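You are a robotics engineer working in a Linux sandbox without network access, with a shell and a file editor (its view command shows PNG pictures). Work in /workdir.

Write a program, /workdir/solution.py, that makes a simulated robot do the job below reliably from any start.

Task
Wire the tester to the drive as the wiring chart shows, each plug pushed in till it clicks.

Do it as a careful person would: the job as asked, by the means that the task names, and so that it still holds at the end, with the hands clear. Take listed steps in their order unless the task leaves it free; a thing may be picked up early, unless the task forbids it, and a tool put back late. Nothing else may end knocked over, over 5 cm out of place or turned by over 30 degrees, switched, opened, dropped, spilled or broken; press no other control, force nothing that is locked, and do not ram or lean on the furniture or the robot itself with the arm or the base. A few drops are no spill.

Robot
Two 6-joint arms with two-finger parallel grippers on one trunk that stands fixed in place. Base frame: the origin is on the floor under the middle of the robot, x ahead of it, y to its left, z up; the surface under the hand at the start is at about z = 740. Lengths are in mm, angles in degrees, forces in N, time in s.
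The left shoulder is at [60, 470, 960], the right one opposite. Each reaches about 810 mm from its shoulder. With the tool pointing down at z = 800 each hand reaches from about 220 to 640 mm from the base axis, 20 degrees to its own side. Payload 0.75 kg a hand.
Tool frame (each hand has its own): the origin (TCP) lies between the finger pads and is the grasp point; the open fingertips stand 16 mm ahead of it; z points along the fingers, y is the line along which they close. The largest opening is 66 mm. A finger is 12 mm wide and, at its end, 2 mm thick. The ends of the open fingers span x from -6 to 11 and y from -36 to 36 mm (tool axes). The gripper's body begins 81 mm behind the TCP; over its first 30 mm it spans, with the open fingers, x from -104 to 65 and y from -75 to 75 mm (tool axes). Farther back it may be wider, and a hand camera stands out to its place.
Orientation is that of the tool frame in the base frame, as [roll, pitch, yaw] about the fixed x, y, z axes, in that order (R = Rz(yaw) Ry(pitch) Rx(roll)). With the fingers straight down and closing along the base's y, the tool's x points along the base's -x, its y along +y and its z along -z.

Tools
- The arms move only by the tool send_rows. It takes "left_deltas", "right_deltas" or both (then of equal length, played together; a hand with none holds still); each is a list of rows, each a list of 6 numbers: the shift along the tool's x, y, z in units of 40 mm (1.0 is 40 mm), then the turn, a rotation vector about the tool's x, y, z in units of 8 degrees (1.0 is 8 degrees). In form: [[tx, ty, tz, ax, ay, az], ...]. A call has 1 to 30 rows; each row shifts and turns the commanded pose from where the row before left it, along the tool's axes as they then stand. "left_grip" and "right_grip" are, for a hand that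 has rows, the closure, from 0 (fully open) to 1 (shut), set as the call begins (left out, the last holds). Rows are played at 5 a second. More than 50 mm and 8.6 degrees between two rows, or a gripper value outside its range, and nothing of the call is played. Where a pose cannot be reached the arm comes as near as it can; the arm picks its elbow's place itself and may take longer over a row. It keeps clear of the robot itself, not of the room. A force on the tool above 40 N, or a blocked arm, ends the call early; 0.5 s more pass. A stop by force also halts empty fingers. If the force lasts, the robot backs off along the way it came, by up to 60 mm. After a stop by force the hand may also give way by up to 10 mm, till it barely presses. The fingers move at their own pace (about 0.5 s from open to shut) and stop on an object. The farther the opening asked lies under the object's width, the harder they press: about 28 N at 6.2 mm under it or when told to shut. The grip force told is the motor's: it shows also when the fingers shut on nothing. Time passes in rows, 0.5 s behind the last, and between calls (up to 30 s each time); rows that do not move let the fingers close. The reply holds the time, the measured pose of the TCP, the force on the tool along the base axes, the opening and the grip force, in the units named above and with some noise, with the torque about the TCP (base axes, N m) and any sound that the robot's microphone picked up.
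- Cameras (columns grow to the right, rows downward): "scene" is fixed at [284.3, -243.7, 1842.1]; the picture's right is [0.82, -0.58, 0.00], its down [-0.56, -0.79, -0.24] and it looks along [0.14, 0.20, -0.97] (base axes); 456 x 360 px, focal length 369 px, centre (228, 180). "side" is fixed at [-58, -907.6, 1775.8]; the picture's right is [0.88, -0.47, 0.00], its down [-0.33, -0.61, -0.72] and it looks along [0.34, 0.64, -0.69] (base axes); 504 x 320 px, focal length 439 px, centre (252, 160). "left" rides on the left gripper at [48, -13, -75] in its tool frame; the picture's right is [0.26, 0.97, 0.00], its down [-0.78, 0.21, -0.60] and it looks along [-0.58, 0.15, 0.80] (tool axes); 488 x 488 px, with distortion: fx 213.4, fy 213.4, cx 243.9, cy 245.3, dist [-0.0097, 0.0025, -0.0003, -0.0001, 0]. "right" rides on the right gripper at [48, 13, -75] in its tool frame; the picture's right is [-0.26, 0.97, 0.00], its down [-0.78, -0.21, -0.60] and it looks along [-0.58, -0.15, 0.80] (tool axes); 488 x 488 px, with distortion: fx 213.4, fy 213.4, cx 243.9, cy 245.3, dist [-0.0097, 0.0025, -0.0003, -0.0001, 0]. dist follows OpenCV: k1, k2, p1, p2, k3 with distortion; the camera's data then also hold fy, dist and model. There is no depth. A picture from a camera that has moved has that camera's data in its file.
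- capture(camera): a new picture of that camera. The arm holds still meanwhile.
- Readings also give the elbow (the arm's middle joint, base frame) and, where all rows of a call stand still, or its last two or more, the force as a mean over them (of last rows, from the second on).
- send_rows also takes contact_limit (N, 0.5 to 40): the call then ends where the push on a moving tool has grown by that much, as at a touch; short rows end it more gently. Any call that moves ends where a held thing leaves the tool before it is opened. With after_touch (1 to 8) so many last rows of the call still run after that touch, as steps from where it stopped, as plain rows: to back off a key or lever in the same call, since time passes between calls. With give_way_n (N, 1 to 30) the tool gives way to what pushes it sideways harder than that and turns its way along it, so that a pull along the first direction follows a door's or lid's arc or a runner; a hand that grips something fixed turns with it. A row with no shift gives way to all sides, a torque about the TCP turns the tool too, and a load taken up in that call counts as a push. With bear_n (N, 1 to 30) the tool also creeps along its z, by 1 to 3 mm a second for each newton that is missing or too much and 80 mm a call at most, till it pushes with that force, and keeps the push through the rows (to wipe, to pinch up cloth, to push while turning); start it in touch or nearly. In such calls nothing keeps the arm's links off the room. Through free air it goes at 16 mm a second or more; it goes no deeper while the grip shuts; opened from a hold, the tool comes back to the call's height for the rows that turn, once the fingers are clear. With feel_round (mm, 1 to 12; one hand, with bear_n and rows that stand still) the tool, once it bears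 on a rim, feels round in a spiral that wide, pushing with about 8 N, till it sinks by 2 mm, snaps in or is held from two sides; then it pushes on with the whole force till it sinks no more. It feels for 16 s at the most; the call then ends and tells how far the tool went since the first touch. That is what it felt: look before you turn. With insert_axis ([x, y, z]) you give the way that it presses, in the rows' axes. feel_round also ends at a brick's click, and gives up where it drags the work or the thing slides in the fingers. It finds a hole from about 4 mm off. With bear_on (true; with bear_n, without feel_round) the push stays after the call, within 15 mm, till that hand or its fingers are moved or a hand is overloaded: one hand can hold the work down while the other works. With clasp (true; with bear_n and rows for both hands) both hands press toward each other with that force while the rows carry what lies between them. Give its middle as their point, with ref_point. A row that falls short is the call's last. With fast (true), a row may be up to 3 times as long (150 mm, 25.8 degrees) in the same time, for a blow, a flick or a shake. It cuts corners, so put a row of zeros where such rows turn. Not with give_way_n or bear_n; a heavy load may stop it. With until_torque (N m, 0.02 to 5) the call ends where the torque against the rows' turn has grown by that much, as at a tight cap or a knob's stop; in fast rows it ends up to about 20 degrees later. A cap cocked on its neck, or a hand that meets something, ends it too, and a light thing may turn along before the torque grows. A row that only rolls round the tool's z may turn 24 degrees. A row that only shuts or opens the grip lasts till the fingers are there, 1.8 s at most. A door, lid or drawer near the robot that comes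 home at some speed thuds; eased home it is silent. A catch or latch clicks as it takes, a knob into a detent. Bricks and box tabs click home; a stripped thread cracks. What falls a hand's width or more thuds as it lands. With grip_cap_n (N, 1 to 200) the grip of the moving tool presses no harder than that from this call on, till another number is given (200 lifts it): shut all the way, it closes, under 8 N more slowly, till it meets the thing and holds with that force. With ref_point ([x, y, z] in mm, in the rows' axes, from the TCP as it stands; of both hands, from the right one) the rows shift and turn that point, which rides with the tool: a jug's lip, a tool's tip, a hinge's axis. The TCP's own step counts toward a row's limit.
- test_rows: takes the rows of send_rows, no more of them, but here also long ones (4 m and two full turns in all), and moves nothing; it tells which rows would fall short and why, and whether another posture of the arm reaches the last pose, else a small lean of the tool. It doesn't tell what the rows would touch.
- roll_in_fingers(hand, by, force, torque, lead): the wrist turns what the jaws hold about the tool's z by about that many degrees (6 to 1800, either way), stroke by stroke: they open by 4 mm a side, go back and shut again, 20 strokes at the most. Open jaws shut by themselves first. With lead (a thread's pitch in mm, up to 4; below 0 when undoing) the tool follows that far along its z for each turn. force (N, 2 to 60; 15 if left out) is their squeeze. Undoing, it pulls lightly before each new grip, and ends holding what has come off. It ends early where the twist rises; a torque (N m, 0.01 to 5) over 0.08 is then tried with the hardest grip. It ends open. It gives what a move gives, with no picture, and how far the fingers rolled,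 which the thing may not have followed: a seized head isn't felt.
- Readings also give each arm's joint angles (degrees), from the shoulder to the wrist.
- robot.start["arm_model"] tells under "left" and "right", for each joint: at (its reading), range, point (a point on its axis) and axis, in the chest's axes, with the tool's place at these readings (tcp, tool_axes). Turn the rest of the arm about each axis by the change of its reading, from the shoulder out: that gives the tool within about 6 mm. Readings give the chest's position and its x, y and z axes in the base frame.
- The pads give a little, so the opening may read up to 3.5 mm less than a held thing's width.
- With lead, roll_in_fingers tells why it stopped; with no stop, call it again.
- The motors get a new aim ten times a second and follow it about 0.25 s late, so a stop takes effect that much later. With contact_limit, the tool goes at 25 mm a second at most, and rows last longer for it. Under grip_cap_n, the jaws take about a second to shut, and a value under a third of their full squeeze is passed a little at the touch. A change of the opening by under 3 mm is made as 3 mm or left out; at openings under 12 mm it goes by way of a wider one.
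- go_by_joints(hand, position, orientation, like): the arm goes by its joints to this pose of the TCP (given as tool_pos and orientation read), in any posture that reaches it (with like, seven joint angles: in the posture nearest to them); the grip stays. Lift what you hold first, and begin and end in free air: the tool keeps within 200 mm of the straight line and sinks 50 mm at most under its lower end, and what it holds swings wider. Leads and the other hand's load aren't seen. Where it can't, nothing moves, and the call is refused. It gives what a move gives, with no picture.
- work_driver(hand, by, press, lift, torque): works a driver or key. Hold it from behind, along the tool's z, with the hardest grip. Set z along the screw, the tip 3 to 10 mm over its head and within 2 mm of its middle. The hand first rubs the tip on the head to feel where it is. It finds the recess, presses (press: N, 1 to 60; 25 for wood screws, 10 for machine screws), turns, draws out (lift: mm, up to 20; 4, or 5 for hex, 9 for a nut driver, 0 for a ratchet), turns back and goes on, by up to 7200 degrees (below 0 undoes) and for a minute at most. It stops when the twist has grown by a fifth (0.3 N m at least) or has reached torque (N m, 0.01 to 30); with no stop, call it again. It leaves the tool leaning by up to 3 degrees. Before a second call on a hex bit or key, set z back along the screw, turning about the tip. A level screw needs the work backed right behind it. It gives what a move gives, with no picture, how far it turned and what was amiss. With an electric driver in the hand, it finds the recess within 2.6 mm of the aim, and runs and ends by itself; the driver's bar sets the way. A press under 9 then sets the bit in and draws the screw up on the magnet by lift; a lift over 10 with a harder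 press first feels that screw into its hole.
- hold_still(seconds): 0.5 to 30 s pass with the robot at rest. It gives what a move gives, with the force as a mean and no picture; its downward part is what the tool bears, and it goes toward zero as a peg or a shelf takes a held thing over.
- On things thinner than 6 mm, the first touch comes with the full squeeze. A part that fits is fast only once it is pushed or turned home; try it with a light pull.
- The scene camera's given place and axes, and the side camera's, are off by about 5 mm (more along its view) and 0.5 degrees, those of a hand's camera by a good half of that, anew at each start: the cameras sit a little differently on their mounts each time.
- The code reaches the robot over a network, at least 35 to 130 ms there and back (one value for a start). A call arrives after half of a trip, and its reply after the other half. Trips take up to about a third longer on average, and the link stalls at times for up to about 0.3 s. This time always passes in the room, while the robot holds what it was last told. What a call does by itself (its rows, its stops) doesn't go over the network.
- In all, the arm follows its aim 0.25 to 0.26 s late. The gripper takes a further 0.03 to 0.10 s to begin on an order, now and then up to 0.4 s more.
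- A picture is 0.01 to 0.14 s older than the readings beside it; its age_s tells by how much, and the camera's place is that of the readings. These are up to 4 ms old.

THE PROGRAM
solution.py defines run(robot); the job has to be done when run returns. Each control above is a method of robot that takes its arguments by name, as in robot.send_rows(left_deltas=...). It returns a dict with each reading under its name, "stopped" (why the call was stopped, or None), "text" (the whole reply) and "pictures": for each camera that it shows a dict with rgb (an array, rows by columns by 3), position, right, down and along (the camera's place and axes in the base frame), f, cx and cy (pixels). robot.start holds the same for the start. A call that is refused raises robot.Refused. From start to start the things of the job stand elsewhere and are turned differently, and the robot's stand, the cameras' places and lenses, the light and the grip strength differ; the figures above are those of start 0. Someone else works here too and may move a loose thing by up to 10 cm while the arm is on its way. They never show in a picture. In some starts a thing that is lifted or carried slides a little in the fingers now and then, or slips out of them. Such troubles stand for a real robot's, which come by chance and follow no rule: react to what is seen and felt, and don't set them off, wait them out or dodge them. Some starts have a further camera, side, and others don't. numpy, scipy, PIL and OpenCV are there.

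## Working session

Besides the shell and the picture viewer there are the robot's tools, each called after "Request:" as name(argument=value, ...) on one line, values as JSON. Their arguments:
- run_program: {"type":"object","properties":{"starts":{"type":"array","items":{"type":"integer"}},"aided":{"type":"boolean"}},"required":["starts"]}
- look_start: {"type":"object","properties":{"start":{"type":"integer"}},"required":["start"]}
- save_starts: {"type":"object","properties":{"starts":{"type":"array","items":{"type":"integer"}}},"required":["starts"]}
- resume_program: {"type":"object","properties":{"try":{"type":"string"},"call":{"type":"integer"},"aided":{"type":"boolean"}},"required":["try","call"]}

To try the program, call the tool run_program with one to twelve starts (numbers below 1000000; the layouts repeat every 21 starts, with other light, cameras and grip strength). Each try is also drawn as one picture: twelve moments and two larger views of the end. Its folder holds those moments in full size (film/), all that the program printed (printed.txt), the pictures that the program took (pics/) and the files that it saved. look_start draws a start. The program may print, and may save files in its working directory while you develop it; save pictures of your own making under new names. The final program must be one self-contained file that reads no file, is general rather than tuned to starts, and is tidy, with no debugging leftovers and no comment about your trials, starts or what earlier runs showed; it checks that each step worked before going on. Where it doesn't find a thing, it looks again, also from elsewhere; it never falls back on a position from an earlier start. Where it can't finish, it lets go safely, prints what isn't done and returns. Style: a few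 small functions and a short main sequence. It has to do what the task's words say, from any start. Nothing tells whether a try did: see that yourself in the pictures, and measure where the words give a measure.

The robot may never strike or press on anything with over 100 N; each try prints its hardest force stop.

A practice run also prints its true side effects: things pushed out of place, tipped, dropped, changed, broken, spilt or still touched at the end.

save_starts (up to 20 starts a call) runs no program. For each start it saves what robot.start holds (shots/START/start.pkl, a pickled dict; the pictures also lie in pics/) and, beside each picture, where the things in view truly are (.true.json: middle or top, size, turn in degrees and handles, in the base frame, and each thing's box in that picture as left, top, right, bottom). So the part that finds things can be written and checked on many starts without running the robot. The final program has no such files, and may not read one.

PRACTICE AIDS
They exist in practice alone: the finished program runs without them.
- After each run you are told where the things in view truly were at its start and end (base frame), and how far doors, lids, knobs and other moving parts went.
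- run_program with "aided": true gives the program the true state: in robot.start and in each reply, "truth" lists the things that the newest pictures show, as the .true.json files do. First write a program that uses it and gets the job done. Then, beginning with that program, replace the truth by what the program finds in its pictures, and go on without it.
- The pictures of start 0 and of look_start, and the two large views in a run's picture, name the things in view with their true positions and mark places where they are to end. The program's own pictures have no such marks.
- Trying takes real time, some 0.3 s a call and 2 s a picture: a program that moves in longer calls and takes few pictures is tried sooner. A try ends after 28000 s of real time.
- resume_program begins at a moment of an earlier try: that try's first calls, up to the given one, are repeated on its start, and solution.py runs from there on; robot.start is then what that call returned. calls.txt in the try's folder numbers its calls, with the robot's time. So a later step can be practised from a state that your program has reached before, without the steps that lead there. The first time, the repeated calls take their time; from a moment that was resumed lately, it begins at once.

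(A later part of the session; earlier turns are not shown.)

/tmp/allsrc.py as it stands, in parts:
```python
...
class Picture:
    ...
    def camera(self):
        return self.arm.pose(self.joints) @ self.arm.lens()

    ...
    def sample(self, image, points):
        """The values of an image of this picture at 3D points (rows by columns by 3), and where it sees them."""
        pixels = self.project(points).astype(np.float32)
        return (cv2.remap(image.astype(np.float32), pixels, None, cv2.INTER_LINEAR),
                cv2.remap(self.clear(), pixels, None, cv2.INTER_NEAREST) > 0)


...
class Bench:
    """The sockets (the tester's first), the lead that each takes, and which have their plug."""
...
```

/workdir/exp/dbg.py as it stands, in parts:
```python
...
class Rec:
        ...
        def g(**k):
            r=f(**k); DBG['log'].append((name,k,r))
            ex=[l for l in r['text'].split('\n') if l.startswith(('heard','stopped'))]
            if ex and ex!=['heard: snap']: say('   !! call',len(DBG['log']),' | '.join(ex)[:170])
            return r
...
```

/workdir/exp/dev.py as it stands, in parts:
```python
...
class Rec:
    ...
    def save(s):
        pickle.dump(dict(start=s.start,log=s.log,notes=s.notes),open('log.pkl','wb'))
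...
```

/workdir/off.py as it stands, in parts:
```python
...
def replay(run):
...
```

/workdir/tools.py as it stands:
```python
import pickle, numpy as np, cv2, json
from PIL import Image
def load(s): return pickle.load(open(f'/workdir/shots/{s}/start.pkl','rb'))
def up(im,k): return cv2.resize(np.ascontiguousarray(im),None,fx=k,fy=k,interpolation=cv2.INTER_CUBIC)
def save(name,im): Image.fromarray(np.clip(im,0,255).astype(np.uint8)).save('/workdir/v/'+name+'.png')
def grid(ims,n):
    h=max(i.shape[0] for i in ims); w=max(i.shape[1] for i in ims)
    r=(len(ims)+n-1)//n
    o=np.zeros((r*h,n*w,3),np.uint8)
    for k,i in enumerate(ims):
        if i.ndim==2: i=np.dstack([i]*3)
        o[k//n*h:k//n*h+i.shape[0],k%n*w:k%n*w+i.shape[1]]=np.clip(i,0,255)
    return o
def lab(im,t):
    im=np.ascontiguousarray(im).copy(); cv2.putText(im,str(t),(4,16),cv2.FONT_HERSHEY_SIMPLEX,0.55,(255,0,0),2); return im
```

```bash
cd /workdir; head -120 runs/018_start0/trace.txt | cut -c1-190
```

```text
survey calls 82 real 161 [0 1 2 3 4 2 0 4 1 3] [542.6 207.3 786.2] [ 547.8 -301.4  784.7]
JOB call 96 t174 right yellow s9 cost 0.7 tilt 13 rolls 0 0 at [ 444.2 -327.3  748.7] [-92.5  -0. ]
  hover [-0.3 -0.4  0. ] h7.4 [-93.8  -0. ] 0.97 true-est [-2.7 -2.8 -1.7] tilt 90
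  hover [-0.5 -1.6 -2.2] h5.2 [-94.4   3.8] 0.97 true-est [-2.5 -1.7  0.8] tilt 90
  grip w 13.8 27.9 hold [ 1.2  9.3 13.2] y1.9 err [-1.9 -1.2 -1. ]
  sight hold [-0.9  0.2  0.6] y-0.4 0.92 mouth [-0.   0.  -0.2] true-est [-2.1 -0.8  1.2] tilt 94
  touch (0, 0) [-0.4  0.9 -0.6]
   push False 4:-0.2 6:-0.1 8:0.1 10:0.8 12:1.3 [ 1.3  0.4 -4.3] [-21.3  -2.1   3. ]
  sight hold [ 0.1  0.2 -3.1] y-0.3 0.93 mouth [ 0.  -0.  -0.4] true-est [-2.6 -1.   2. ] tilt 100
  touch (0, 2) [-0.2 -1.  -2. ]
   push False 4:0.6 6:0.7 8:0.5 10:0.6 [ 0.6  0.3 -4.1] [-20.5  -2.6   2.8]
  sight hold [-0.1  0.2 -2.6] y-0.4 0.94 mouth [ 0.  -0.1 -0.5] true-est [-2.9 -1.4  2.5] tilt 99
  touch (0, -2) [ 0.7  0.2 -0.5]
   push True 4:0.8 6:2.3 8:5.3 10:6.3 12:7.2 14:7.5 16:7.6 18:11.2 [11.2  0.6 -0.8] [-24.7  -1.7   0.9]
JOB call 167 t293 right green s8 cost 0.8 tilt 13 rolls 0 0 at [ 474.5 -399.2  748.7] [-92.5  -0. ]
  hover [-0.1 -1.2  0. ] h7.4 [-93.9  -0. ] 0.96 true-est [-4.1 -4.1 -1.7] tilt 90
  hover [-0.5 -2.7 -2.7] h4.7 [-94.7   5.9] 0.96 true-est [-3.6 -2.6  1.3] tilt 90
  grip w 13.5 28.1 hold [-0.4 11.7 13.1] y-2.7 err [2.6 0.4 1.2]
  sight hold [ 0.3  1.2 -1. ] y-0.2 0.95 mouth [-0.   0.  -0.1] true-est [-2.3 -1.1  2.6] tilt 97
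  touch (0, 0) [ 0.4 -0.1 -1.5]
   push False 4:0.8 6:0.8 8:1.0 10:1.1 12:1.1 [ 1.1  0.8 -3.7] [-20.6  -4.5   2.8]
  sight hold [-0.2  0.6 -1.7] y-0.3 0.95 mouth [-0.   0.1 -0.6] true-est [-2.8 -0.9  3. ] tilt 97
  touch (0, 2) [ 0.8 -0.5 -0.8]
   push False 4:0.9 6:1.0 8:0.9 10:1.1 12:1.1 [ 1.1 -0.2 -1.3] [-22.9  -3.    3.7]
  sight hold [-0.2  0.5 -1.4] y-0.4 0.96 mouth [ 0.  -0.   0.1] true-est [-3.9 -0.7  3.3] tilt 96
  touch (0, -2) [ 0.6 -0.7 -0.2]
   push False 4:1.3 6:1.3 8:1.4 10:1.5 12:1.5 [ 1.5 -0.5 -0.4] [-22.3  -4.1   3. ]
  sight hold [-0.3  0.4 -1.3] y-0.5 0.96 mouth [-0.   0.1 -0. ] true-est [-3.7 -0.7  3.6] tilt 95
  touch (2, 0) [ 0.8 -0.2 -0.1]
   push False 4:1.4 6:1.5 8:1.5 10:1.5 12:1.6 [ 1.6  0.2 -0.8] [-20.8  -2.8   2.9]
  sight hold [-0.1  0.3 -1.3] y-0.5 0.96 mouth [ 0.  -0.1 -0.2] true-est [-3.9 -1.1  4.2] tilt 94
  touch (-2, 0) [ 1.3 -0.2 -0.6]
   push False 4:1.5 6:1.6 8:1.6 10:1.6 12:1.7 [ 1.7  0.3 -1.2] [-24.9  -4.3   3.5]
  sight hold [-0.1  0.3 -0.9] y-0.5 0.96 mouth [-0.   0.1 -0.5] true-est [-4.  -0.9  4.2] tilt 92
  touch (0, 4) [ 1.5  1.4 -0.6]
   push False 4:1.6 6:1.7 8:1.8 10:2.0 12:2.0 [ 2.   1.9 -1.3] [-21.9  -2.9   4.3]
  sight hold [-0.1  0.2 -0.7] y-0.6 0.96 mouth [ 0.  -0.  -0.4] true-est [-3.7 -0.5  4.6] tilt 92
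  touch (0, -4) [ 2.4  0.  -0.4]
   push True 4:3.1 6:4.7 8:6.5 10:7.0 12:8.1 14:9.0 16:12.9 [12.9  0.6  0.1] [-24.1  -3.4  -0.2]
JOB call 292 t458 left yellow s3 cost 1.1 tilt 20 rolls 0 0 at [454.7 239.9 748.7] [89.1 -0. ]
  hover [-0.1  0.2  0. ] h7.4 [90. -0.] 0.97 true-est [ 3.4 -0.6 -0.7] tilt 90
  hover [-0.1  1.  -1. ] h6.4 [90.4  2.5] 0.96 true-est [ 3.5 -1.4  0.5] tilt 90
  grip w 13.5 27.4 hold [ 2.4 10.4 20.3] y-1.6 err [-1.6  2.6 -0.3]
  sight hold [-0.2  0.4  0.4] y1.0 0.94 mouth [-0.   0.2 -0.2] true-est [ 2.  -4.3  0.8] tilt 93
  touch (0, 0) [-0.5 -0.4 -0.2]
   push True 4:1.9 6:4.2 8:5.1 10:5.9 12:6.6 14:10.4 [10.4  0.2 -1.3] [-20.8   6.9   1.7]
JOB call 334 t524 left green s1 cost 3.4 tilt 13 rolls -12 0 at [486.2 191.7 748.7] [88.8 -0. ]
  hover [-0.2 -0.   0. ] h7.4 [90.4 -0. ] 0.95 true-est [ 3.  -1.2 -0.7] tilt 90
  hover [-0.4  0.6 -0.4] h7.0 [90.2  8.7] 0.94 true-est [ 3.2 -1.7  0.2] tilt 90
  grip w 13.5 27.5 hold [ 0.4 11.4 13.3] y-0.5 err [-0.3  0.4 -1.2]
  sight hold [-1.1  0.2 -0.8] y1.0 0.92 mouth [-0.   0.1 -0.4] true-est [ 2.5 -3.4  0.2] tilt 98
  touch (0, 0) [-0.4  0.1 -0.4]
   push False 4:0.1 6:0.1 8:0.2 10:0.3 12:0.7 [ 0.7 -0.2 -3.7] [-19.5   3.3   2.5]
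  sight hold [-0.2  0.4 -3.1] y1.0 0.94 mouth [-0.   0.2 -0.3] true-est [ 2.3 -3.5  0.8] tilt 101
  touch (0, 2) [-0.1 -1.8 -0.6]
   push False 4:0.1 6:0.1 8:0.1 10:0.1 12:0.1 [ 0.1 -1.3 -1.4] [-17.4   2.5   3.7]
  sight hold [-0.1  0.3 -2. ] y1.1 0.94 mouth [-0.   0.1  0.1] true-est [ 2.  -3.6  1.3] tilt 99
  touch (0, -2) [ 0.8 -0.7 -1.4]
   !! call 392 stopped in row 2 (left hand): the force on the tool passed its limit at 40 N (the readings are from after the stop); the commanded pose is now the measured one
   push False 4:3.6 6:5.1 8:5.4 10:5.8 12:6.2 14:6.7 16:7.0 18:7.2 20:7.5 22:9.4 24:10.4 26:14.5 28:14.7 [14.7 -0.4 -2.6] [ 8.1 -4.9  2.2]
  sight hold [ 6.7  1.3 -1.1] y1.4 0.97 mouth [-0.   0.  -0.2] true-est [ 0.  -4.4  2.5] tilt 96
  touch (2, 0) [ 1.1 -0.5 -0.3]
   push False 4:1.2 6:1.2 8:1.3 10:1.3 12:1.3 [ 1.3 -0.5 -0.6] [-21.    4.9   4.1]
  sight hold [ 0.5 -0.8 -2.8] y1.4 0.96 mouth [-0.   0.1 -0.1] true-est [ 1.  -4.5  1.4] tilt 95
  touch (-2, 0) [0.6 0.5 0.3]
   push False 4:0.7 6:0.6 8:0.7 10:0.7 12:0.9 [ 0.9 -0.1 -1.1] [-21.8   5.1   4.5]
  sight hold [ 0.1 -0.1 -2.1] y1.4 0.96 mouth [ 0.  -0.1 -0. ] true-est [ 1.5 -3.8  1.6] tilt 92
  touch (0, 4) [ 0.5  0.  -0.9]
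   push False 4:0.5 6:0.4 8:0.4 10:0.4 12:0.5 [ 0.5 -1.4 -2.4] [-19.    3.4   4.6]
  sight hold [ 0.1  0.1 -3.3] y1.5 0.95 mouth [ 0.  -0.1  0.2] true-est [ 1.8 -4.6  1.9] tilt 90
  touch (0, -4) [-1.5  1.   0.1]
   !! call 446 stopped in row 3 (left hand): the force on the tool passed its limit at 40 N (the readings are from after the stop); the commanded pose is now the measured one
   push False 4:-0.4 6:-0.3 8:-0.3 10:-1.1 [-1.1  0.6  0.4] [-32.9  13.8   5.1]
JOB call 467 t706 left orange s0 cost 0.7 tilt 13 rolls 0 0 at [395.2 196.7 748.7] [90.3 -0. ]
  hover [-0.1  0.2  0. ] h7.4 [91.2 -0. ] 0.97 true-est [ 2.  -0.4 -0.7] tilt 90
  hover [-0.3  1.6 -1.9] h5.5 [91.8  4.1] 0.97 true-est [ 2.2 -1.8  1.5] tilt 90
  grip w 13.5 28.0 hold [-1.2 11.7 12.9] y1.4 err [ 1.4 -1.3  1.1]
  sight hold [ 0.6 -0.1 -0.3] y1.3 0.91 mouth [-0.   0.  -0.5] true-est [ 2.2 -4.5  1. ] tilt 95
  touch (0, 0) [ 0.6 -0.8 -0.8]
   push False 4:0.8 6:0.8 8:0.7 10:0.8 12:0.9 [ 0.9 -0.5 -1.9] [-25.9   7.2   3. ]
  sight hold [ 0.1 -0.2 -0.7] y1.3 0.92 mouth [ 0.  -0.  -0.4] true-est [ 1.9 -4.3  1.1] tilt 96
  touch (0, 2) [ 0.3 -2.  -0.9]
   push False 4:0.4 6:0.4 8:0.5 10:0.5 12:0.6 [ 0.6 -2.1 -1.6] [-20.3   3.2   4.3]
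  sight hold [ 0.1 -0.1 -0.7] y1.3 0.93 mouth [-0.   0.1 -0. ] true-est [ 2.  -4.4  1. ] tilt 96
  touch (0, -2) [ 0.2 -0.7 -0.2]
   push False 4:0.5 6:0.6 8:0.6 10:1.0 12:1.2 [ 1.2 -0.1 -1.5] [-23.6   5.8   2.6]
  sight hold [ 0.2 -0.3 -2.5] y1.1 0.93 mouth [-0.   0.1 -0.2] true-est [ 2.2 -4.   0.6] tilt 98
  touch (2, 0) [ 0.3 -1.3 -0.3]
   push False 4:0.4 6:0.5 8:0.6 10:0.6 12:0.7 [ 0.7 -1.5 -1.3] [-16.6   0.3   3.2]
  sight hold [ 0.   0.1 -1.5] y1.2 0.94 mouth [-0.  0. -0.] true-est [ 1.8 -4.4  1.1] tilt 96
  touch (-2, 0) [ 0.4 -0.3 -0.9]
   push False 4:0.6 6:0.4 8:0.4 10:0.4 12:0.5 [ 0.5 -0.3 -1.9] [-14.1   0.3   3.8]
  sight hold [ 0.1 -0.1 -2.3] y1.2 0.94 mouth [-0.   0.1 -0.2] true-est [ 2.  -4.2  0.7] tilt 97
  touch (0, 4) [ 0.1 -1.5  0.3]
   push False 4:0.2 6:0.2 8:0.3 10:0.3 12:0.4 [ 0.4 -1.9 -0.9] [-18.7   1.8   5.5]
  sight hold [ 0.1  0.  -2.3] y1.2 0.94 mouth [ 0.  -0.2 -0.1] true-est [ 2.2 -4.   0.8] tilt 96
  touch (0, -4) [1.3 0.1 0.6]
   push True 4:3.7 6:5.0 8:5.7 10:6.5 12:6.7 14:6.9 16:10.9 [10.9  0.3  1.1] [-20.5   2.2   1.1]
JOB call 594 t886 right orange s6 cost 0.7 tilt 20 rolls 0 0 at [ 401.1 -340.7  748.7] [-88.7  -0. ]
  hover [-0.1  0.5  0. ] h7.4 [-89.7  -0. ] 0.97 true-est [-3.  -3.3 -0.7] tilt 90
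  hover [-0.4 -1.  -2.2] h5.2 [-90.4   4.1] 0.98 true-est [-2.7 -1.8  1.7] tilt 90
  grip w 13.5 28.0 hold [-2.1 11.7 19.7] y-1.1 err [ 1.1  2.  -0.3]
  sight hold [-0.3  0.9 -0.6] y0.1 0.95 mouth [-0.   0.1 -0.3] true-est [-1.1 -2.3  1.5] tilt 94
  touch (0, 0) [ 1.   0.5 -1.8]
   push True 4:2.6 6:3.7 8:5.8 10:7.1 12:7.5 14:11.5 [11.5  0.5 -1.9] [-19.8  -3.6  -0.3]
JOB call 634 t942 left purple s4 cost 1.2 tilt 20 rolls 0 -12 at [361.5 175.3 748.7] [90.5 -0. ]
  hover [-0.2 -0.5  0. ] h7.4 [91.1 -0. ] 0.98 true-est [ 1.8 -0.3 -0.7] tilt 90
  hover [-0.2 -0.7  0.5] h7.9 [92.   6.1] 0.98 true-est [ 1.9 -0.1 -0.9] tilt 90
  grip w 13.5 27.8 hold [-1.9 12.2 20.1] y0.5 err [ 0.6 -2.   0.3]
  sight hold [ 0.   0.6 -0.7] y0.1 0.96 mouth [-0.   0.   0.1] true-est [ 1.7 -2.9 -0.5] tilt 96
  touch (0, 0) [-1.1 -1.4 -1. ]
   push True 4:0.8 6:1.5 8:3.5 10:4.9 12:5.8 14:9.7 [ 9.7  0.2 -0.8] [-24.9  10.6   1.9]
JOB call 676 t1009 left green s1 cost 0.9 tilt 13 rolls 0 0 at [362.5  66.4 748.7] [-48.1  -0. ]
  hover [ 0.5 -0.3  0. ] h7.4 [-47.2  -0. ] 0.95 true-est [ 1.6 -3.6 -0.7] tilt 91
  hover [ 0.6 -0.1  0.2] h7.6 [-45.9  10.2] 0.94 true-est [ 1.5 -3.8 -0.3] tilt 91
  grip w 13.5 27.9 hold [-3.   7.9 12.3] y-0.9 err [-1.3  2.6 -2.7]
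  sight hold [-0.9  0.8 -1.7] y0.4 0.94 mouth None true-est [ 2.8 -3.2  0.6] tilt 102
  touch (0, 0) [-0.8 -0.8 -0.6]
   push False 4:-0.6 6:-0.4 8:-0.2 10:0.3 [ 0.3 -1.1 -4.3] [-22.3   8.    2.8]
  sight hold [-0.1  0.3 -4.8] y0.5 0.96 mouth [-0.   0.1 -0.1] true-est [ 1.8 -3.1  1.2] tilt 106
```

```bash
cd /workdir; grep -A4 "JOB.*black" runs/018_start0/trace.txt | cut -c1-150 | head -40; echo; grep -v "push False\|touch\|sight" runs/018_start1/trace.txt | cut -c1-150 | head -75
```

```text
JOB call 999 t1457 right black s5 cost 0.9 tilt 20 rolls 0 0 at [ 237.3 -282.2  748.7] [-89.2  -0. ]
  hover [-1.7  0.2  0. ] h7.4 [-90.  -0.] 0.93 true-est [-2.7 -2.5 -1.7] tilt 90
  hover [-1.7  2.4  2.2] h9.6 [-89.9   2. ] 0.90 true-est [-2.6 -4.7 -3.8] tilt 90
  grip w 0.0 20.1 hold [-0.8 20.8 19.4] y-1.9 err [1.6 3.4 8.8]
JOB call 1026 t1490 left black s2 cost 0.9 tilt 20 rolls 0 0 at [236.5 322.3 748.7] [89. -0.]
  hover [-0.2 -1.2  0. ] h7.4 [88.9 -0. ] 0.96 true-est [ 2.6  2.5 -0.7] tilt 90
  hover [-0.2 -2.3  0.7] h8.1 [88.5 -0.5] 0.90 true-est [ 2.6  3.5 -1.4] tilt 90
  grip w 0.0 20.6 hold [ 4.8 25.  19.8] y0.7 err [ 0.6 -0.2 14.4]
JOB call 1053 t1540 right black s5 cost 0.9 tilt 20 rolls 0 0 at [ 238.1 -282.1  748.7] [-88.  -0.]
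  hover [-2.3 -0.1  0. ] h7.4 [-89.4  -0. ] 0.91 true-est [-2.8 -2.3 -0.7] tilt 90
  hover [-2.3  1.5  1.2] h8.6 [-89.1  -1.5] 0.89 true-est [-2.8 -3.9 -2. ] tilt 90
  grip w 0.0 22.1 hold [-0.7 22.6 19.6] y-1.9 err [ 1.6  4.6 10.3]
JOB call 1080 t1572 left black s2 cost 0.9 tilt 20 rolls 0 0 at [236.4 320.9 748.7] [88.5 -0. ]
  hover [-0.1  0.3  0. ] h7.4 [88.9 -0. ] 0.96 true-est [ 2.6  2.4 -0.7] tilt 90
  hover [ 0.  -1.9  2.2] h9.6 [88.9  3.1] 0.89 true-est [ 2.5  4.6 -2.7] tilt 90
  grip w 0.0 20.8 hold [ 3.9 22.4 20.6] y-0.1 err [-0.2  0.3 11.6]
JOB call 1105 t1610 left green s1 cost 0.9 tilt 13 rolls 0 0 at [354.4  52.3 748.7] [-31.2  -0. ]
--
JOB call 1373 t1973 right black s5 cost 0.9 tilt 20 rolls 0 0 at [ 238.6 -282.4  748.7] [-88.1  -0. ]
  hover [-2.6  0.2  0. ] h7.4 [-89.3  -0. ] 0.93 true-est [-3.  -2.3 -0.7] tilt 90
  hover [-2.6  2.1  1.8] h9.2 [-89.   -1.5] 0.92 true-est [-3.  -4.2 -2.7] tilt 90
  grip w 0.0 21.9 hold [ 0.  22.  19.3] y-1.8 err [ 1.5  3.7 10. ]
JOB call 1400 t2005 left black s2 cost 0.9 tilt 20 rolls 0 0 at [236.7 321.4 748.7] [89.1 -0. ]
  hover [-0.3 -0.2  0. ] h7.4 [89.3 -0. ] 0.96 true-est [ 2.6  2.3 -0.7] tilt 90
  hover [-0.2 -1.7  0.9] h8.3 [88.8 -1.2] 0.91 true-est [ 2.4  3.9 -1.7] tilt 90
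  grip w 0.0 20.6 hold [ 4.5 24.6 19.4] y0.5 err [ 0.5 -0.4 13.9]
JOB call 1425 t2043 left green s1 cost 0.9 tilt 13 rolls 0 0 at [350.9  49.  748.7] [-44.1  -0. ]
--
JOB call 1553 t2223 right black s5 cost 0.9 tilt 20 rolls 0 0 at [ 236.9 -282.9  748.7] [-89.  -0.]
  hover [-0.9  0.6  0. ] h7.4 [-89.1  -0. ] 0.92 true-est [-2.1 -2.1 -0.7] tilt 90
  hover [-0.9  0.9 -0.8] h6.6 [-88.3  -3.4] 0.88 true-est [-2.1 -2.5 -0.1] tilt 90
  grip w 0.0 21.7 hold [ 5.  24.6 19.7] y-1.5 err [ 1.3  0.6 14.2]
JOB call 1580 t2255 left black s2 cost 0.9 tilt 20 rolls 0 0 at [237.6 320.  748.7] [89.1 -0. ]
  hover [-1.2  1.2  0. ] h7.4 [89.4 -0. ] 0.96 true-est [ 2.5  2.3 -0.7] tilt 90
  hover [-1.  -0.7  1.5] h8.9 [88.7 -1.7] 0.92 true-est [ 2.3  4.2 -2.3] tilt 90
  grip w 0.0 20.2 hold [ 6.  24.5 19.6] y1.0 err [ 1.   0.9 14.4]
JOB call 1607 t2306 right black s5 cost 0.9 tilt 20 rolls 0 0 at [ 237.9 -281.7  748.7] [-87.1  -0. ]
  hover [-1.8 -0.6  0. ] h7.4 [-87.9  -0. ] 0.92 true-est [-2.3 -2.3 -0.7] tilt 90
  hover [-2.   1.1  0.7] h8.1 [-87.3  -2.5] 0.88 true-est [-2.1 -3.9 -1.6] tilt 90
  grip w 0.0 21.7 hold [ 2.7 23.3 20.1] y-4.3 err [ 4.1  2.3 12. ]

survey calls 78 real 152 [0 1 2 3 4 2 0 4 1 3] [496.5  51.7 783.5] [ 493.8 -455.4  783.9]
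JOB call 92 t174 right green s8 cost 4.6 tilt 13 rolls 24 0 at [ 469.6 -417.8  747.2] [-91.5  -0. ]
  hover [ 0.6 -1.   0. ] h7.4 [-92.9  -0. ] 0.96 true-est [ 1.   0.3 -0.2] tilt 90
  hover [ 0.8 -2.5 -2.1] h5.3 [-91.8   6. ] 0.96 true-est [0.6 1.7 2.3] tilt 90
  grip w 13.5 33.3 hold [ 0.7 15.2 13.2] y-1.6 err [ 1.  -0.6  1.4]
   push True 4:2.2 6:3.4 8:4.8 10:6.9 12:7.8 14:8.1 16:8.6 18:12.3 [12.3 -0.8  0.9] [-24.2   0.3   0.2]
JOB call 220 t367 right yellow s9 cost 1.0 tilt 13 rolls 0 0 at [ 392.4 -551.8  747.2] [-93.2  -0. ]
  hover [ 1.2 -0.8  0. ] h7.4 [-94.3  -0. ] 0.97 true-est [ 0.6  0.  -0.2] tilt 90
  hover [ 1.1 -0.8  0.1] h7.5 [-95.2   7. ] 0.97 true-est [0.8 0.  0.1] tilt 90
  grip w 13.7 32.7 hold [-0.7 11.  12.8] y-0.5 err [0.6 0.6 0.4]
   push True 4:3.8 6:5.0 8:6.8 10:8.1 12:8.7 14:9.2 16:13.3 [13.3 -0.7 -0.4] [-25.3  -0.1   0.2]
JOB call 345 t540 right orange s0 cost 2.4 tilt 28 rolls 0 12 at [464.9 -37.3 747.2] [30.1 -0. ]
  hover [0.7 1.8 0. ] h7.4 [29.2 -0. ] 0.96 true-est [-0.7  1.8  1.8] tilt 86
  hover [0.6 1.7 0. ] h7.4 [28.8  4.1] 0.94 true-est [-0.6  2.   2.1] tilt 86
  grip w 13.7 33.0 hold [ 1.7 13.6 28.1] y1.3 err [ 1.6 -0.6  1.8]
   !! call 434 stopped in row 4 (right hand): the force on the tool passed its limit at 40 N (the readings are from after the stop); the commanded pos
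JOB call 455 t692 right orange s6 cost 1.0 tilt 13 rolls 0 0 at [ 343.4 -486.5  747.2] [-89.2  -0. ]
  hover [ 0.5 -1.3  0. ] h7.4 [-90.2  -0. ] 0.97 true-est [1.1 0.4 0.8] tilt 90
  hover [ 0.5 -1.9 -0.4] h7.0 [-90.9   7.2] 0.96 true-est [1.2 0.9 1.7] tilt 90
  grip w 13.7 33.3 hold [ 0.2 10.3 13.1] y2.2 err [-2.2 -0.2 -0.1]
   push True 4:4.6 6:6.5 8:8.0 10:8.5 12:8.8 14:9.0 16:13.1 [13.1 -0.7 -0.6] [-22.8  -2.2   0.2]
JOB call 582 t867 right purple s7 cost 1.1 tilt 13 rolls 0 0 at [ 311.4 -411.2  747.2] [-90.5  -0. ]
  hover [ 0.3 -0.5  0. ] h7.4 [-90.9  -0. ] 0.98 true-est [0.3 0.2 0.8] tilt 90
  hover [ 0.1 -1.7 -2.3] h5.1 [-91.2   1.8] 0.98 true-est [0.5 1.4 3.2] tilt 90
  grip w 13.7 33.1 hold [-0.7 12.6 13. ] y2.5 err [-2.5  1.1  2. ]
   push True 4:3.3 6:4.9 8:6.7 10:7.6 12:8.3 14:8.8 16:12.9 [12.9 -0.7  0.7] [-22.   -1.1  -0.7]
JOB call 653 t971 right yellow s3 cost 1.6 tilt 20 rolls -12 0 at [413.2  39.  747.2] [92.6 -0. ]
  hover [-0.3  5.6  0. ] h7.4 [94.7 -0. ] 0.95 true-est [-1.6  4.9  0.8] tilt 90
  hover [-0.6  5.4  0.7] h8.1 [94.9 -1. ] 0.95 true-est [-1.4  5.1  0.1] tilt 90
  grip w 13.5 33.1 hold [-0.4 13.1 19.7] y1.6 err [ 1.6 -0.  -0.1]
   push True 4:2.0 6:4.3 8:4.7 10:5.5 12:9.7 [ 9.7 -0.6 -0.9] [-21.4  -9.6   2.3]
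JOB call 692 t1036 right purple s4 cost 3.7 tilt 36 rolls -12 0 at [364.4 162.4 747.2] [86.6 -0. ]
  hover [0.5 0.5 0. ] h7.4 [86.4 -0. ] 0.98 true-est [-2.1  2.6  0.8] tilt 90
  hover [ 0.7  0.9 -0.9] h6.5 [86.9 -2.9] 0.96 true-est [-2.4  2.3  1.6] tilt 90
  grip w 13.5 33.4 hold [ 3.  17.3 36.4] y2.6 err [1.9 1.2 3.5]
   push True 4:3.0 6:5.2 8:6.5 10:6.7 12:9.9 [ 9.9 -0.5 -0. ] [-17.3  -7.    3.8]
JOB call 733 t1102 right orange s0 cost 1.7 tilt 20 rolls 0 24 at [ 304.6 -154.8  747.2] [-91.6  -0. ]
  hover [ 0.6 -0.6  0. ] h7.4 [-91.4  -0. ] 0.80 true-est [-2.1 -0.2  0.8] tilt 89
  hover [ 0.6 -0.5  0.3] h7.7 [-91.4   0.6] 0.77 true-est [-2.1 -0.2  0.6] tilt 89
  grip w 13.7 32.8 hold [ 2.1 14.1 20.2] y-4.6 err [ 4.5 -1.2  3.3]
   !! call 787 stopped in row 2 (right hand): the force on the tool passed its limit at 40 N (the readings are from after the stop); the commanded pos
   !! call 850 stopped in row 3 (right hand): the force on the tool passed its limit at 40 N (the readings are from after the stop); the commanded pos
JOB call 871 t1281 left green s1 cost 4.0 tilt 13 rolls -24 -12 at [474.1 132.9 747.2] [87.1 -0. ]
  hover [0.2 2.2 0. ] h7.4 [87.3 -0. ] 0.97 true-est [-0.5  3.3  0.8] tilt 90
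  hover [ 0.3  2.8 -0.6] h6.8 [86.2  7.1] 0.98 true-est [-0.6  2.8  1.9] tilt 90
  grip w 13.3 33.3 hold [-1.1 15.  12.8] y1.1 err [ 0.7 -1.2  1. ]
   push True 4:3.8 6:4.6 8:6.5 10:7.1 12:7.4 14:7.9 16:12.1 [12.1 -1.  -0.1] [-17.7   0.8   2.4]
JOB call 998 t1465 right black s5 cost 1.6 tilt 13 rolls -12 0 at [ 241.1 -529.5  747.2] [-86.9  -0. ]
  hover [ 0.1 -0.9  0. ] h7.4 [-87.  -0.] 0.97 true-est [ 0.6 -1.1 -0.2] tilt 90
  hover [ 0.1 -0.8 -0.2] h7.2 [-85.8  -5. ] 0.95 true-est [ 0.5 -1.3 -0.2] tilt 90
  grip w 13.7 32.8 hold [ 1.  13.9 13.3] y-1.2 err [ 1.5 -0.4  1.3]
   push True 4:4.6 6:5.5 8:6.1 10:6.9 12:7.1 14:10.2 [10.2 -1.  -0.6] [-19.5  -3.1   0.5]
JOB call 1038 t1526 right black s2 cost 1.2 tilt 20 rolls 0 0 at [212.9  64.1 747.2] [98.2 -0. ]
  hover [-4.8  4.2  0. ] h7.4 [99.2 -0. ] 0.44 true-est [2.5 4.3 0.8] tilt 90
JOB call 1059 t1553 left orange s0 cost 1.9 tilt 28 rolls 0 0 at [ 302.8 -149.7  747.2] [-50.5  -0. ]
  hover [ 0.5 -5.6  0. ] h7.4 [-54.9  -0. ] 0.72 true-est [-0.2 -1.8  4.8] tilt 90
  hover [-1.3 -4.5  6.2] h13.6 [-56.3  -8.4] 0.75 true-est [ 1.6 -2.9 -1.8] tilt 90
  grip w 13.9 33.2 hold [ 0.3 12.1 28.1] y-1.2 err [ 1.2  0.3 -0. ]
JOB call 1170 t1705 left orange s0 cost 1.0 tilt 20 rolls 0 0 at [305.8  27.2 747.2] [30.2 -0. ]
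  hover [0.9 2.  0. ] h7.4 [30.4 -0. ] 0.96 true-est [0.3 1.1 0.8] tilt 90
  hover [ 1.5  2.3 -0.8] h6.6 [30.8  4.3] 0.96 true-est [-0.2  0.7  1.9] tilt 90
  grip w 13.7 32.9 hold [ 0.3 11.3 20. ] y-1.0 err [-0.3  1.  -0.1]
   push True 4:3.7 6:6.0 8:7.1 10:7.6 12:12.2 [12.2 -0.2 -0.7] [-16.9   4.9   2. ]
JOB call 1239 t1811 right black s2 cost 1.2 tilt 20 rolls 0 0 at [210.9  67.8 747.2] [99.3 -0. ]
  hover [-3.3  1.   0. ] h7.4 [99.3 -0. ] 0.41 true-est [2.9 3.7 0.8] tilt 90
JOB call 1258 t1843 right black s2 cost 1.2 tilt 20 rolls 0 0 at [212.4  64.5 747.2] [98. -0.]
  hover [-4.6  3.8  0. ] h7.4 [98.9 -0. ] 0.42 true-est [2.7 4.2 0.8] tilt 90
JOB call 1279 t1878 right black s2 cost 1.2 tilt 20 rolls 0 0 at [210.5  69.  747.2] [99.9 -0. ]
  hover [-2.2 -0.6  0. ] h7.4 [98.8 -0. ] 0.43 true-est [2.3 4.2 0.8] tilt 90
JOB call 1300 t1914 right black s2 cost 1.2 tilt 20 rolls 0 0 at [211.7  68.9 747.2] [99.3 -0. ]
  hover [-3.8 -0.2  0. ] h7.4 [99. -0.] 0.40 true-est [2.7 3.9 0.8] tilt 90
JOB call 1321 t1948 right black s2 cost 1.2 tilt 20 rolls 0 0 at [211.   67.5 747.2] [99.3 -0. ]
  hover [-2.9  1.1  0. ] h7.4 [99. -0.] 0.42 true-est [2.4 4.  0.8] tilt 90
JOB call 1340 t1981 right black s2 cost 1.2 tilt 20 rolls 0 0 at [212.5  63.3 747.2] [97.9 -0. ]
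  hover [-4.4  5.2  0. ] h7.4 [99.1 -0. ] 0.39 true-est [2.4 4.  0.8] tilt 90
```

```bash
cd /workdir; ls -la runs/018_start0 | head; cat > /tmp/c.py <<'E'
from off import *
D=pickle.load(open('runs/018_start0/log.pkl','rb'))
for n in range(1031,1038):
    name,k,r=D['log'][n]
    print(n,name,len(k.get('left_deltas',[])),r['left_tool_pos'],r['left_ft_force'],[l for l in r['text'].split('\n') if not l.startswith(('left','right','chest','time','truth','stops so'))])
ims=[r['pictures'][k['camera']]['rgb'][::-1,::-1] for name,k,r in D['log'][1026:1036] if name=='capture']
D=pickle.load(open('runs/018_start1/log.pkl','rb'))
ims+=[r['pictures'][k['camera']]['rgb'][::-1,::-1] for name,k,r in D['log'][1038:1044] if name=='capture']
ims+=[up(D['start']['pictures'][c]['rgb'],1.3) for c in ('scene','side') if c in D['start']['pictures']]
save('a',np.vstack([np.pad(grid(ims[:3],3),((0,0),(0,0),(0,0))),np.pad(grid(ims[3:],2),((0,0),(0,1464-2*max(i.shape[1] for i in ims[3:])),(0,0)))]))
E
rm -f v/a.png; ./py /tmp/c.py
```

```text
total 218356
drwxr-xr-x  4 agent agent      4096 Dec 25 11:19 .
drwxr-xr-x 29 agent agent      4096 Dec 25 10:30 ..
-rw-r--r--  1 agent agent     40269 Jan  1  1970 calls.txt
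drwxr-xr-x  2 agent agent      4096 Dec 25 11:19 film
-rw-r--r--  1 agent agent   1288979 Jan  1  1970 film.png
-rw-r--r--  1 agent agent 222139926 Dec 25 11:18 log.pkl
drwxr-xr-x  2 agent agent     24576 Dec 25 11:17 pics
-rw-r--r--  1 agent agent       221 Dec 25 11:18 printed.txt
-rw-r--r--  1 agent agent     47843 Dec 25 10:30 solution.py
1031 send_rows 3 [239.1, 310.4, 774.1] [-1.7, 3.5, 4.1] []
1032 send_rows 3 [239.2, 310.0, 774.0] [-1.3, 2.6, 3.1] []
1033 send_rows 3 [239.3, 310.0, 774.0] [-1.0, 2.5, 3.4] []
1034 send_rows 4 [239.2, 310.3, 773.2] [-1.2, 3.0, 1.3] []
1035 send_rows 4 [239.1, 310.4, 773.3] [-2.7, 4.6, 2.4] []
1036 send_rows 8 [238.0, 302.8, 858.5] [0.6, 0.1, -5.5] []
1037 send_rows 3 [208.3, 304.6, 928.1] [0.7, 0.1, -5.2] []
```

View /workdir/v/a.png

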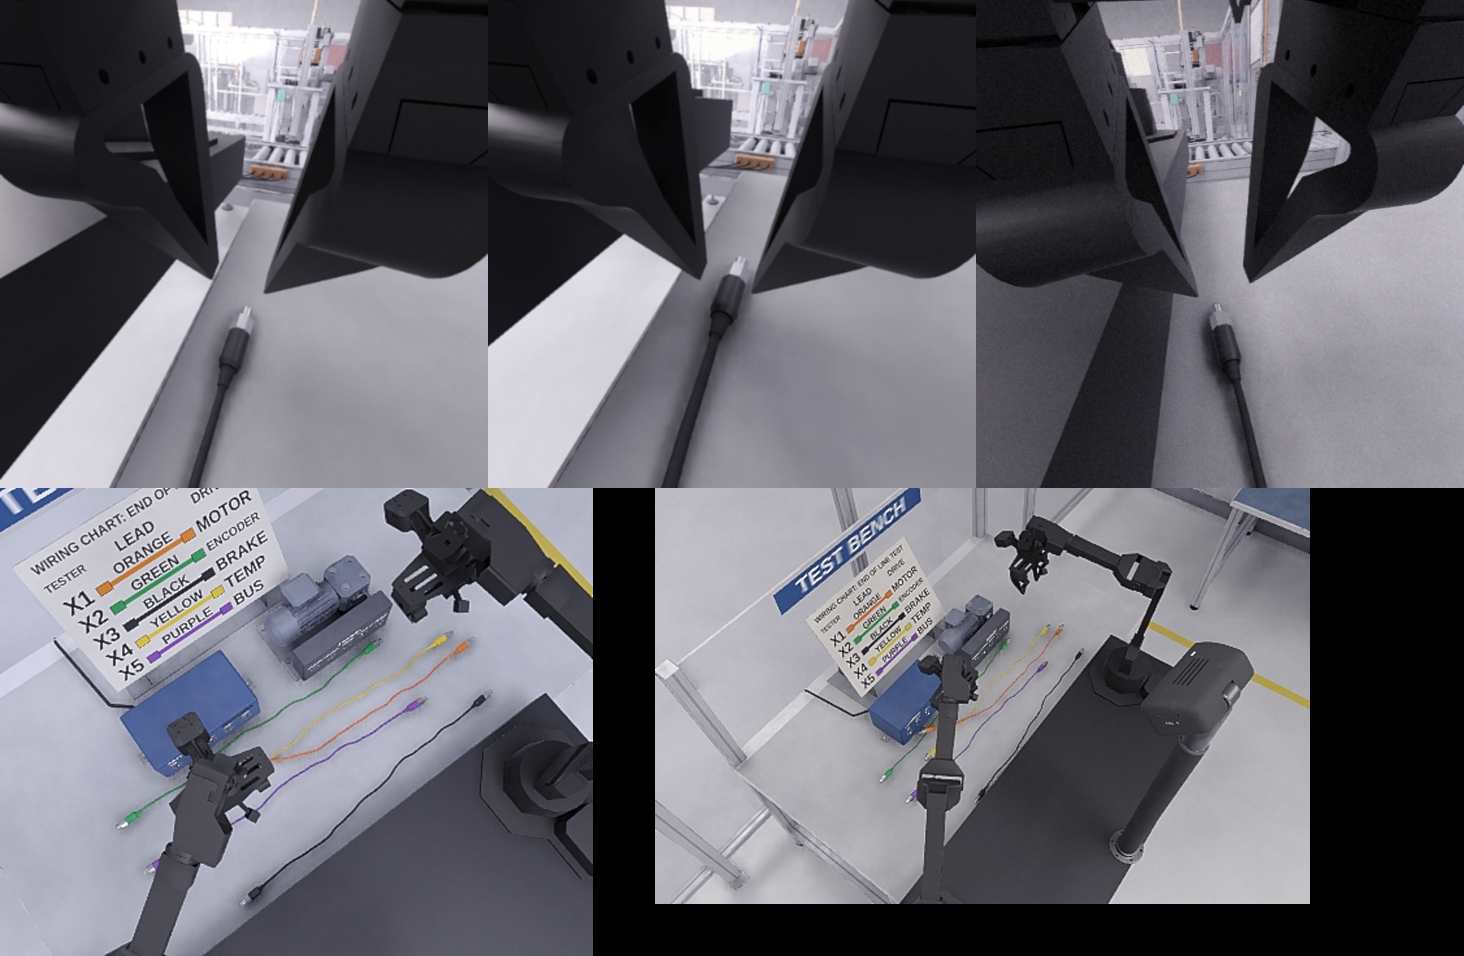

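```bash
cd /workdir; cat >> off.py <<'E'
def full(run):
    arms,pics,D=replay(run); C=D['cal']
    for a,e,m in zip(arms,C['err'],C['mount']): a.errors,a.mount=e,m
    b=Bench.__new__(Bench); b.__dict__.update(C['bench']); b.filled=np.zeros(10,bool); b.failures=[]
    return arms,pics,D,b
E
cat > /tmp/c.py <<'E'
from off import *
arms,pics,D,b=full('018_start0')
sel=[pics[0],pics[1],pics[12]]+[p for p in pics if 1026<=p.call<1036]+[p for p in pics if 999<=p.call<1009][:1]
cols=[]
for p in sel:
    e=p.camera()[:3,3]; th=np.radians(np.arange(-30,100,0.1))
    prof=[]
    for dy in np.arange(-200,200,10.):
        pts=np.stack([e[0]-100*np.sin(th),e[1]+dy*0.4+0*th,e[2]-100*np.cos(th)],-1)[None]
        v,s=p.sample(p.grey,pts); prof.append(np.where(s,v,np.nan)[0])
    m=np.nanmedian(prof,0); g=np.nan_to_num(ndimage.gaussian_filter1d(np.log(m+5),3,order=1))
    pk=[i for i in range(1,len(g)-1) if abs(g[i])>0.008 and abs(g[i])>=abs(g[i-1]) and abs(g[i])>abs(g[i+1])]
    print(e.round(1),[(round(np.degrees(th[i]),1),round(g[i],3),round(np.nan_to_num(m[max(i-8,0)])),round(np.nan_to_num(m[min(i+8,len(m)-1)]))) for i in pk][-7:])
E
./py /tmp/c.py 2>&1 | grep -v Warn | sed 's/np.float[0-9]*//g'
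python3 - <<'E'
import json,glob
for s in range(21):
    P=set()
    for f in glob.glob(f'/workdir/shots/{s}/pics/*.true.json'):
        for t in json.load(open(f))['things']:
            if 'plug' in t['name'] and t['centre'][0]<270: P.add((t['name'][:2],int(t['centre'][0]),int(t['centre'][1])))
    print(s,*sorted(P))
E
```

```text
  m=np.nanmedian(prof,0); g=np.nan_to_num(ndimage.gaussian_filter1d(np.log(m+5),3,order=1))
[ 341.1  385.5 1068.5] [((23.4), (0.053), 121, 194), ((29.6), (-0.213), 202, 31), ((35.8), (0.082), 32, 69), ((37.0), (-0.018), 70, 58), ((38.1), (0.01), 55, 62), ((39.5), (0.015), 69, 70), ((41.2), (0.011), 69, 80)]
[ 300.3  221.7 1044.5] []
[ 346.6 -516.6 1063.1] [((23.0), (0.053), 136, 206)]
[248.4 247.4 883.2] [((10.1), (0.008), 117, 131), ((17.9), (-0.023), 121, 112), ((18.9), (0.078), 98, 210), ((33.7), (-0.211), 217, 30), ((57.1), (0.166), 25, 122), ((69.2), (-0.141), 143, 28), ((76.0), (0.012), 26, 30)]
[247.5 245.1 837.9] [((25.8), (0.07), 89, 213), ((48.0), (-0.234), 222, 24), ((67.6), (0.023), 20, 24), ((68.6), (-0.009), 24, 21), ((69.4), (-0.011), 23, 20), ((70.4), (0.014), 20, 22), ((76.2), (0.009), 23, 26)]
[ 249.  -205.5  885.6] [((69.1), (-0.056), 82, 48), ((71.4), (0.03), 51, 75), ((72.5), (-0.025), 74, 66), ((73.6), (0.024), 59, 86), ((75.3), (0.017), 87, 117), ((76.1), (0.024), 97, 128), ((77.2), (-0.024), 125, 108)]
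0 ('bl', 233, -288) ('bl', 239, 327)
1 ('bl', 208, 79) ('bl', 242, -535)
2
3 ('bl', 238, -319)
4 ('bl', 203, -419)
5
6 ('bl', 202, -341) ('bl', 208, 274)
7 ('bl', 268, 237)
8 ('bl', 206, 146) ('bl', 226, -468)
9 ('bl', 204, 394) ('bl', 262, -218)
10 ('bl', 246, -283) ('bl', 255, 331) ('pu', 196, 324)
11 ('bl', 207, 212) ('or', 232, -467)
12 ('pu', 253, -286)
13 ('bl', 215, -460) ('bl', 231, 155) ('ye', 246, -304)
14 ('bl', 242, 295)
15 ('pu', 240, 271)
16 ('bl', 181, -239) ('or', 255, 127)
17 ('bl', 252, -463)
18 ('bl', 203, 219) ('bl', 243, -378) ('pu', 196, -423)
19 ('bl', 181, -290) ('bl', 229, 323)
20 ('bl', 192, -406) ('bl', 255, 205)
```

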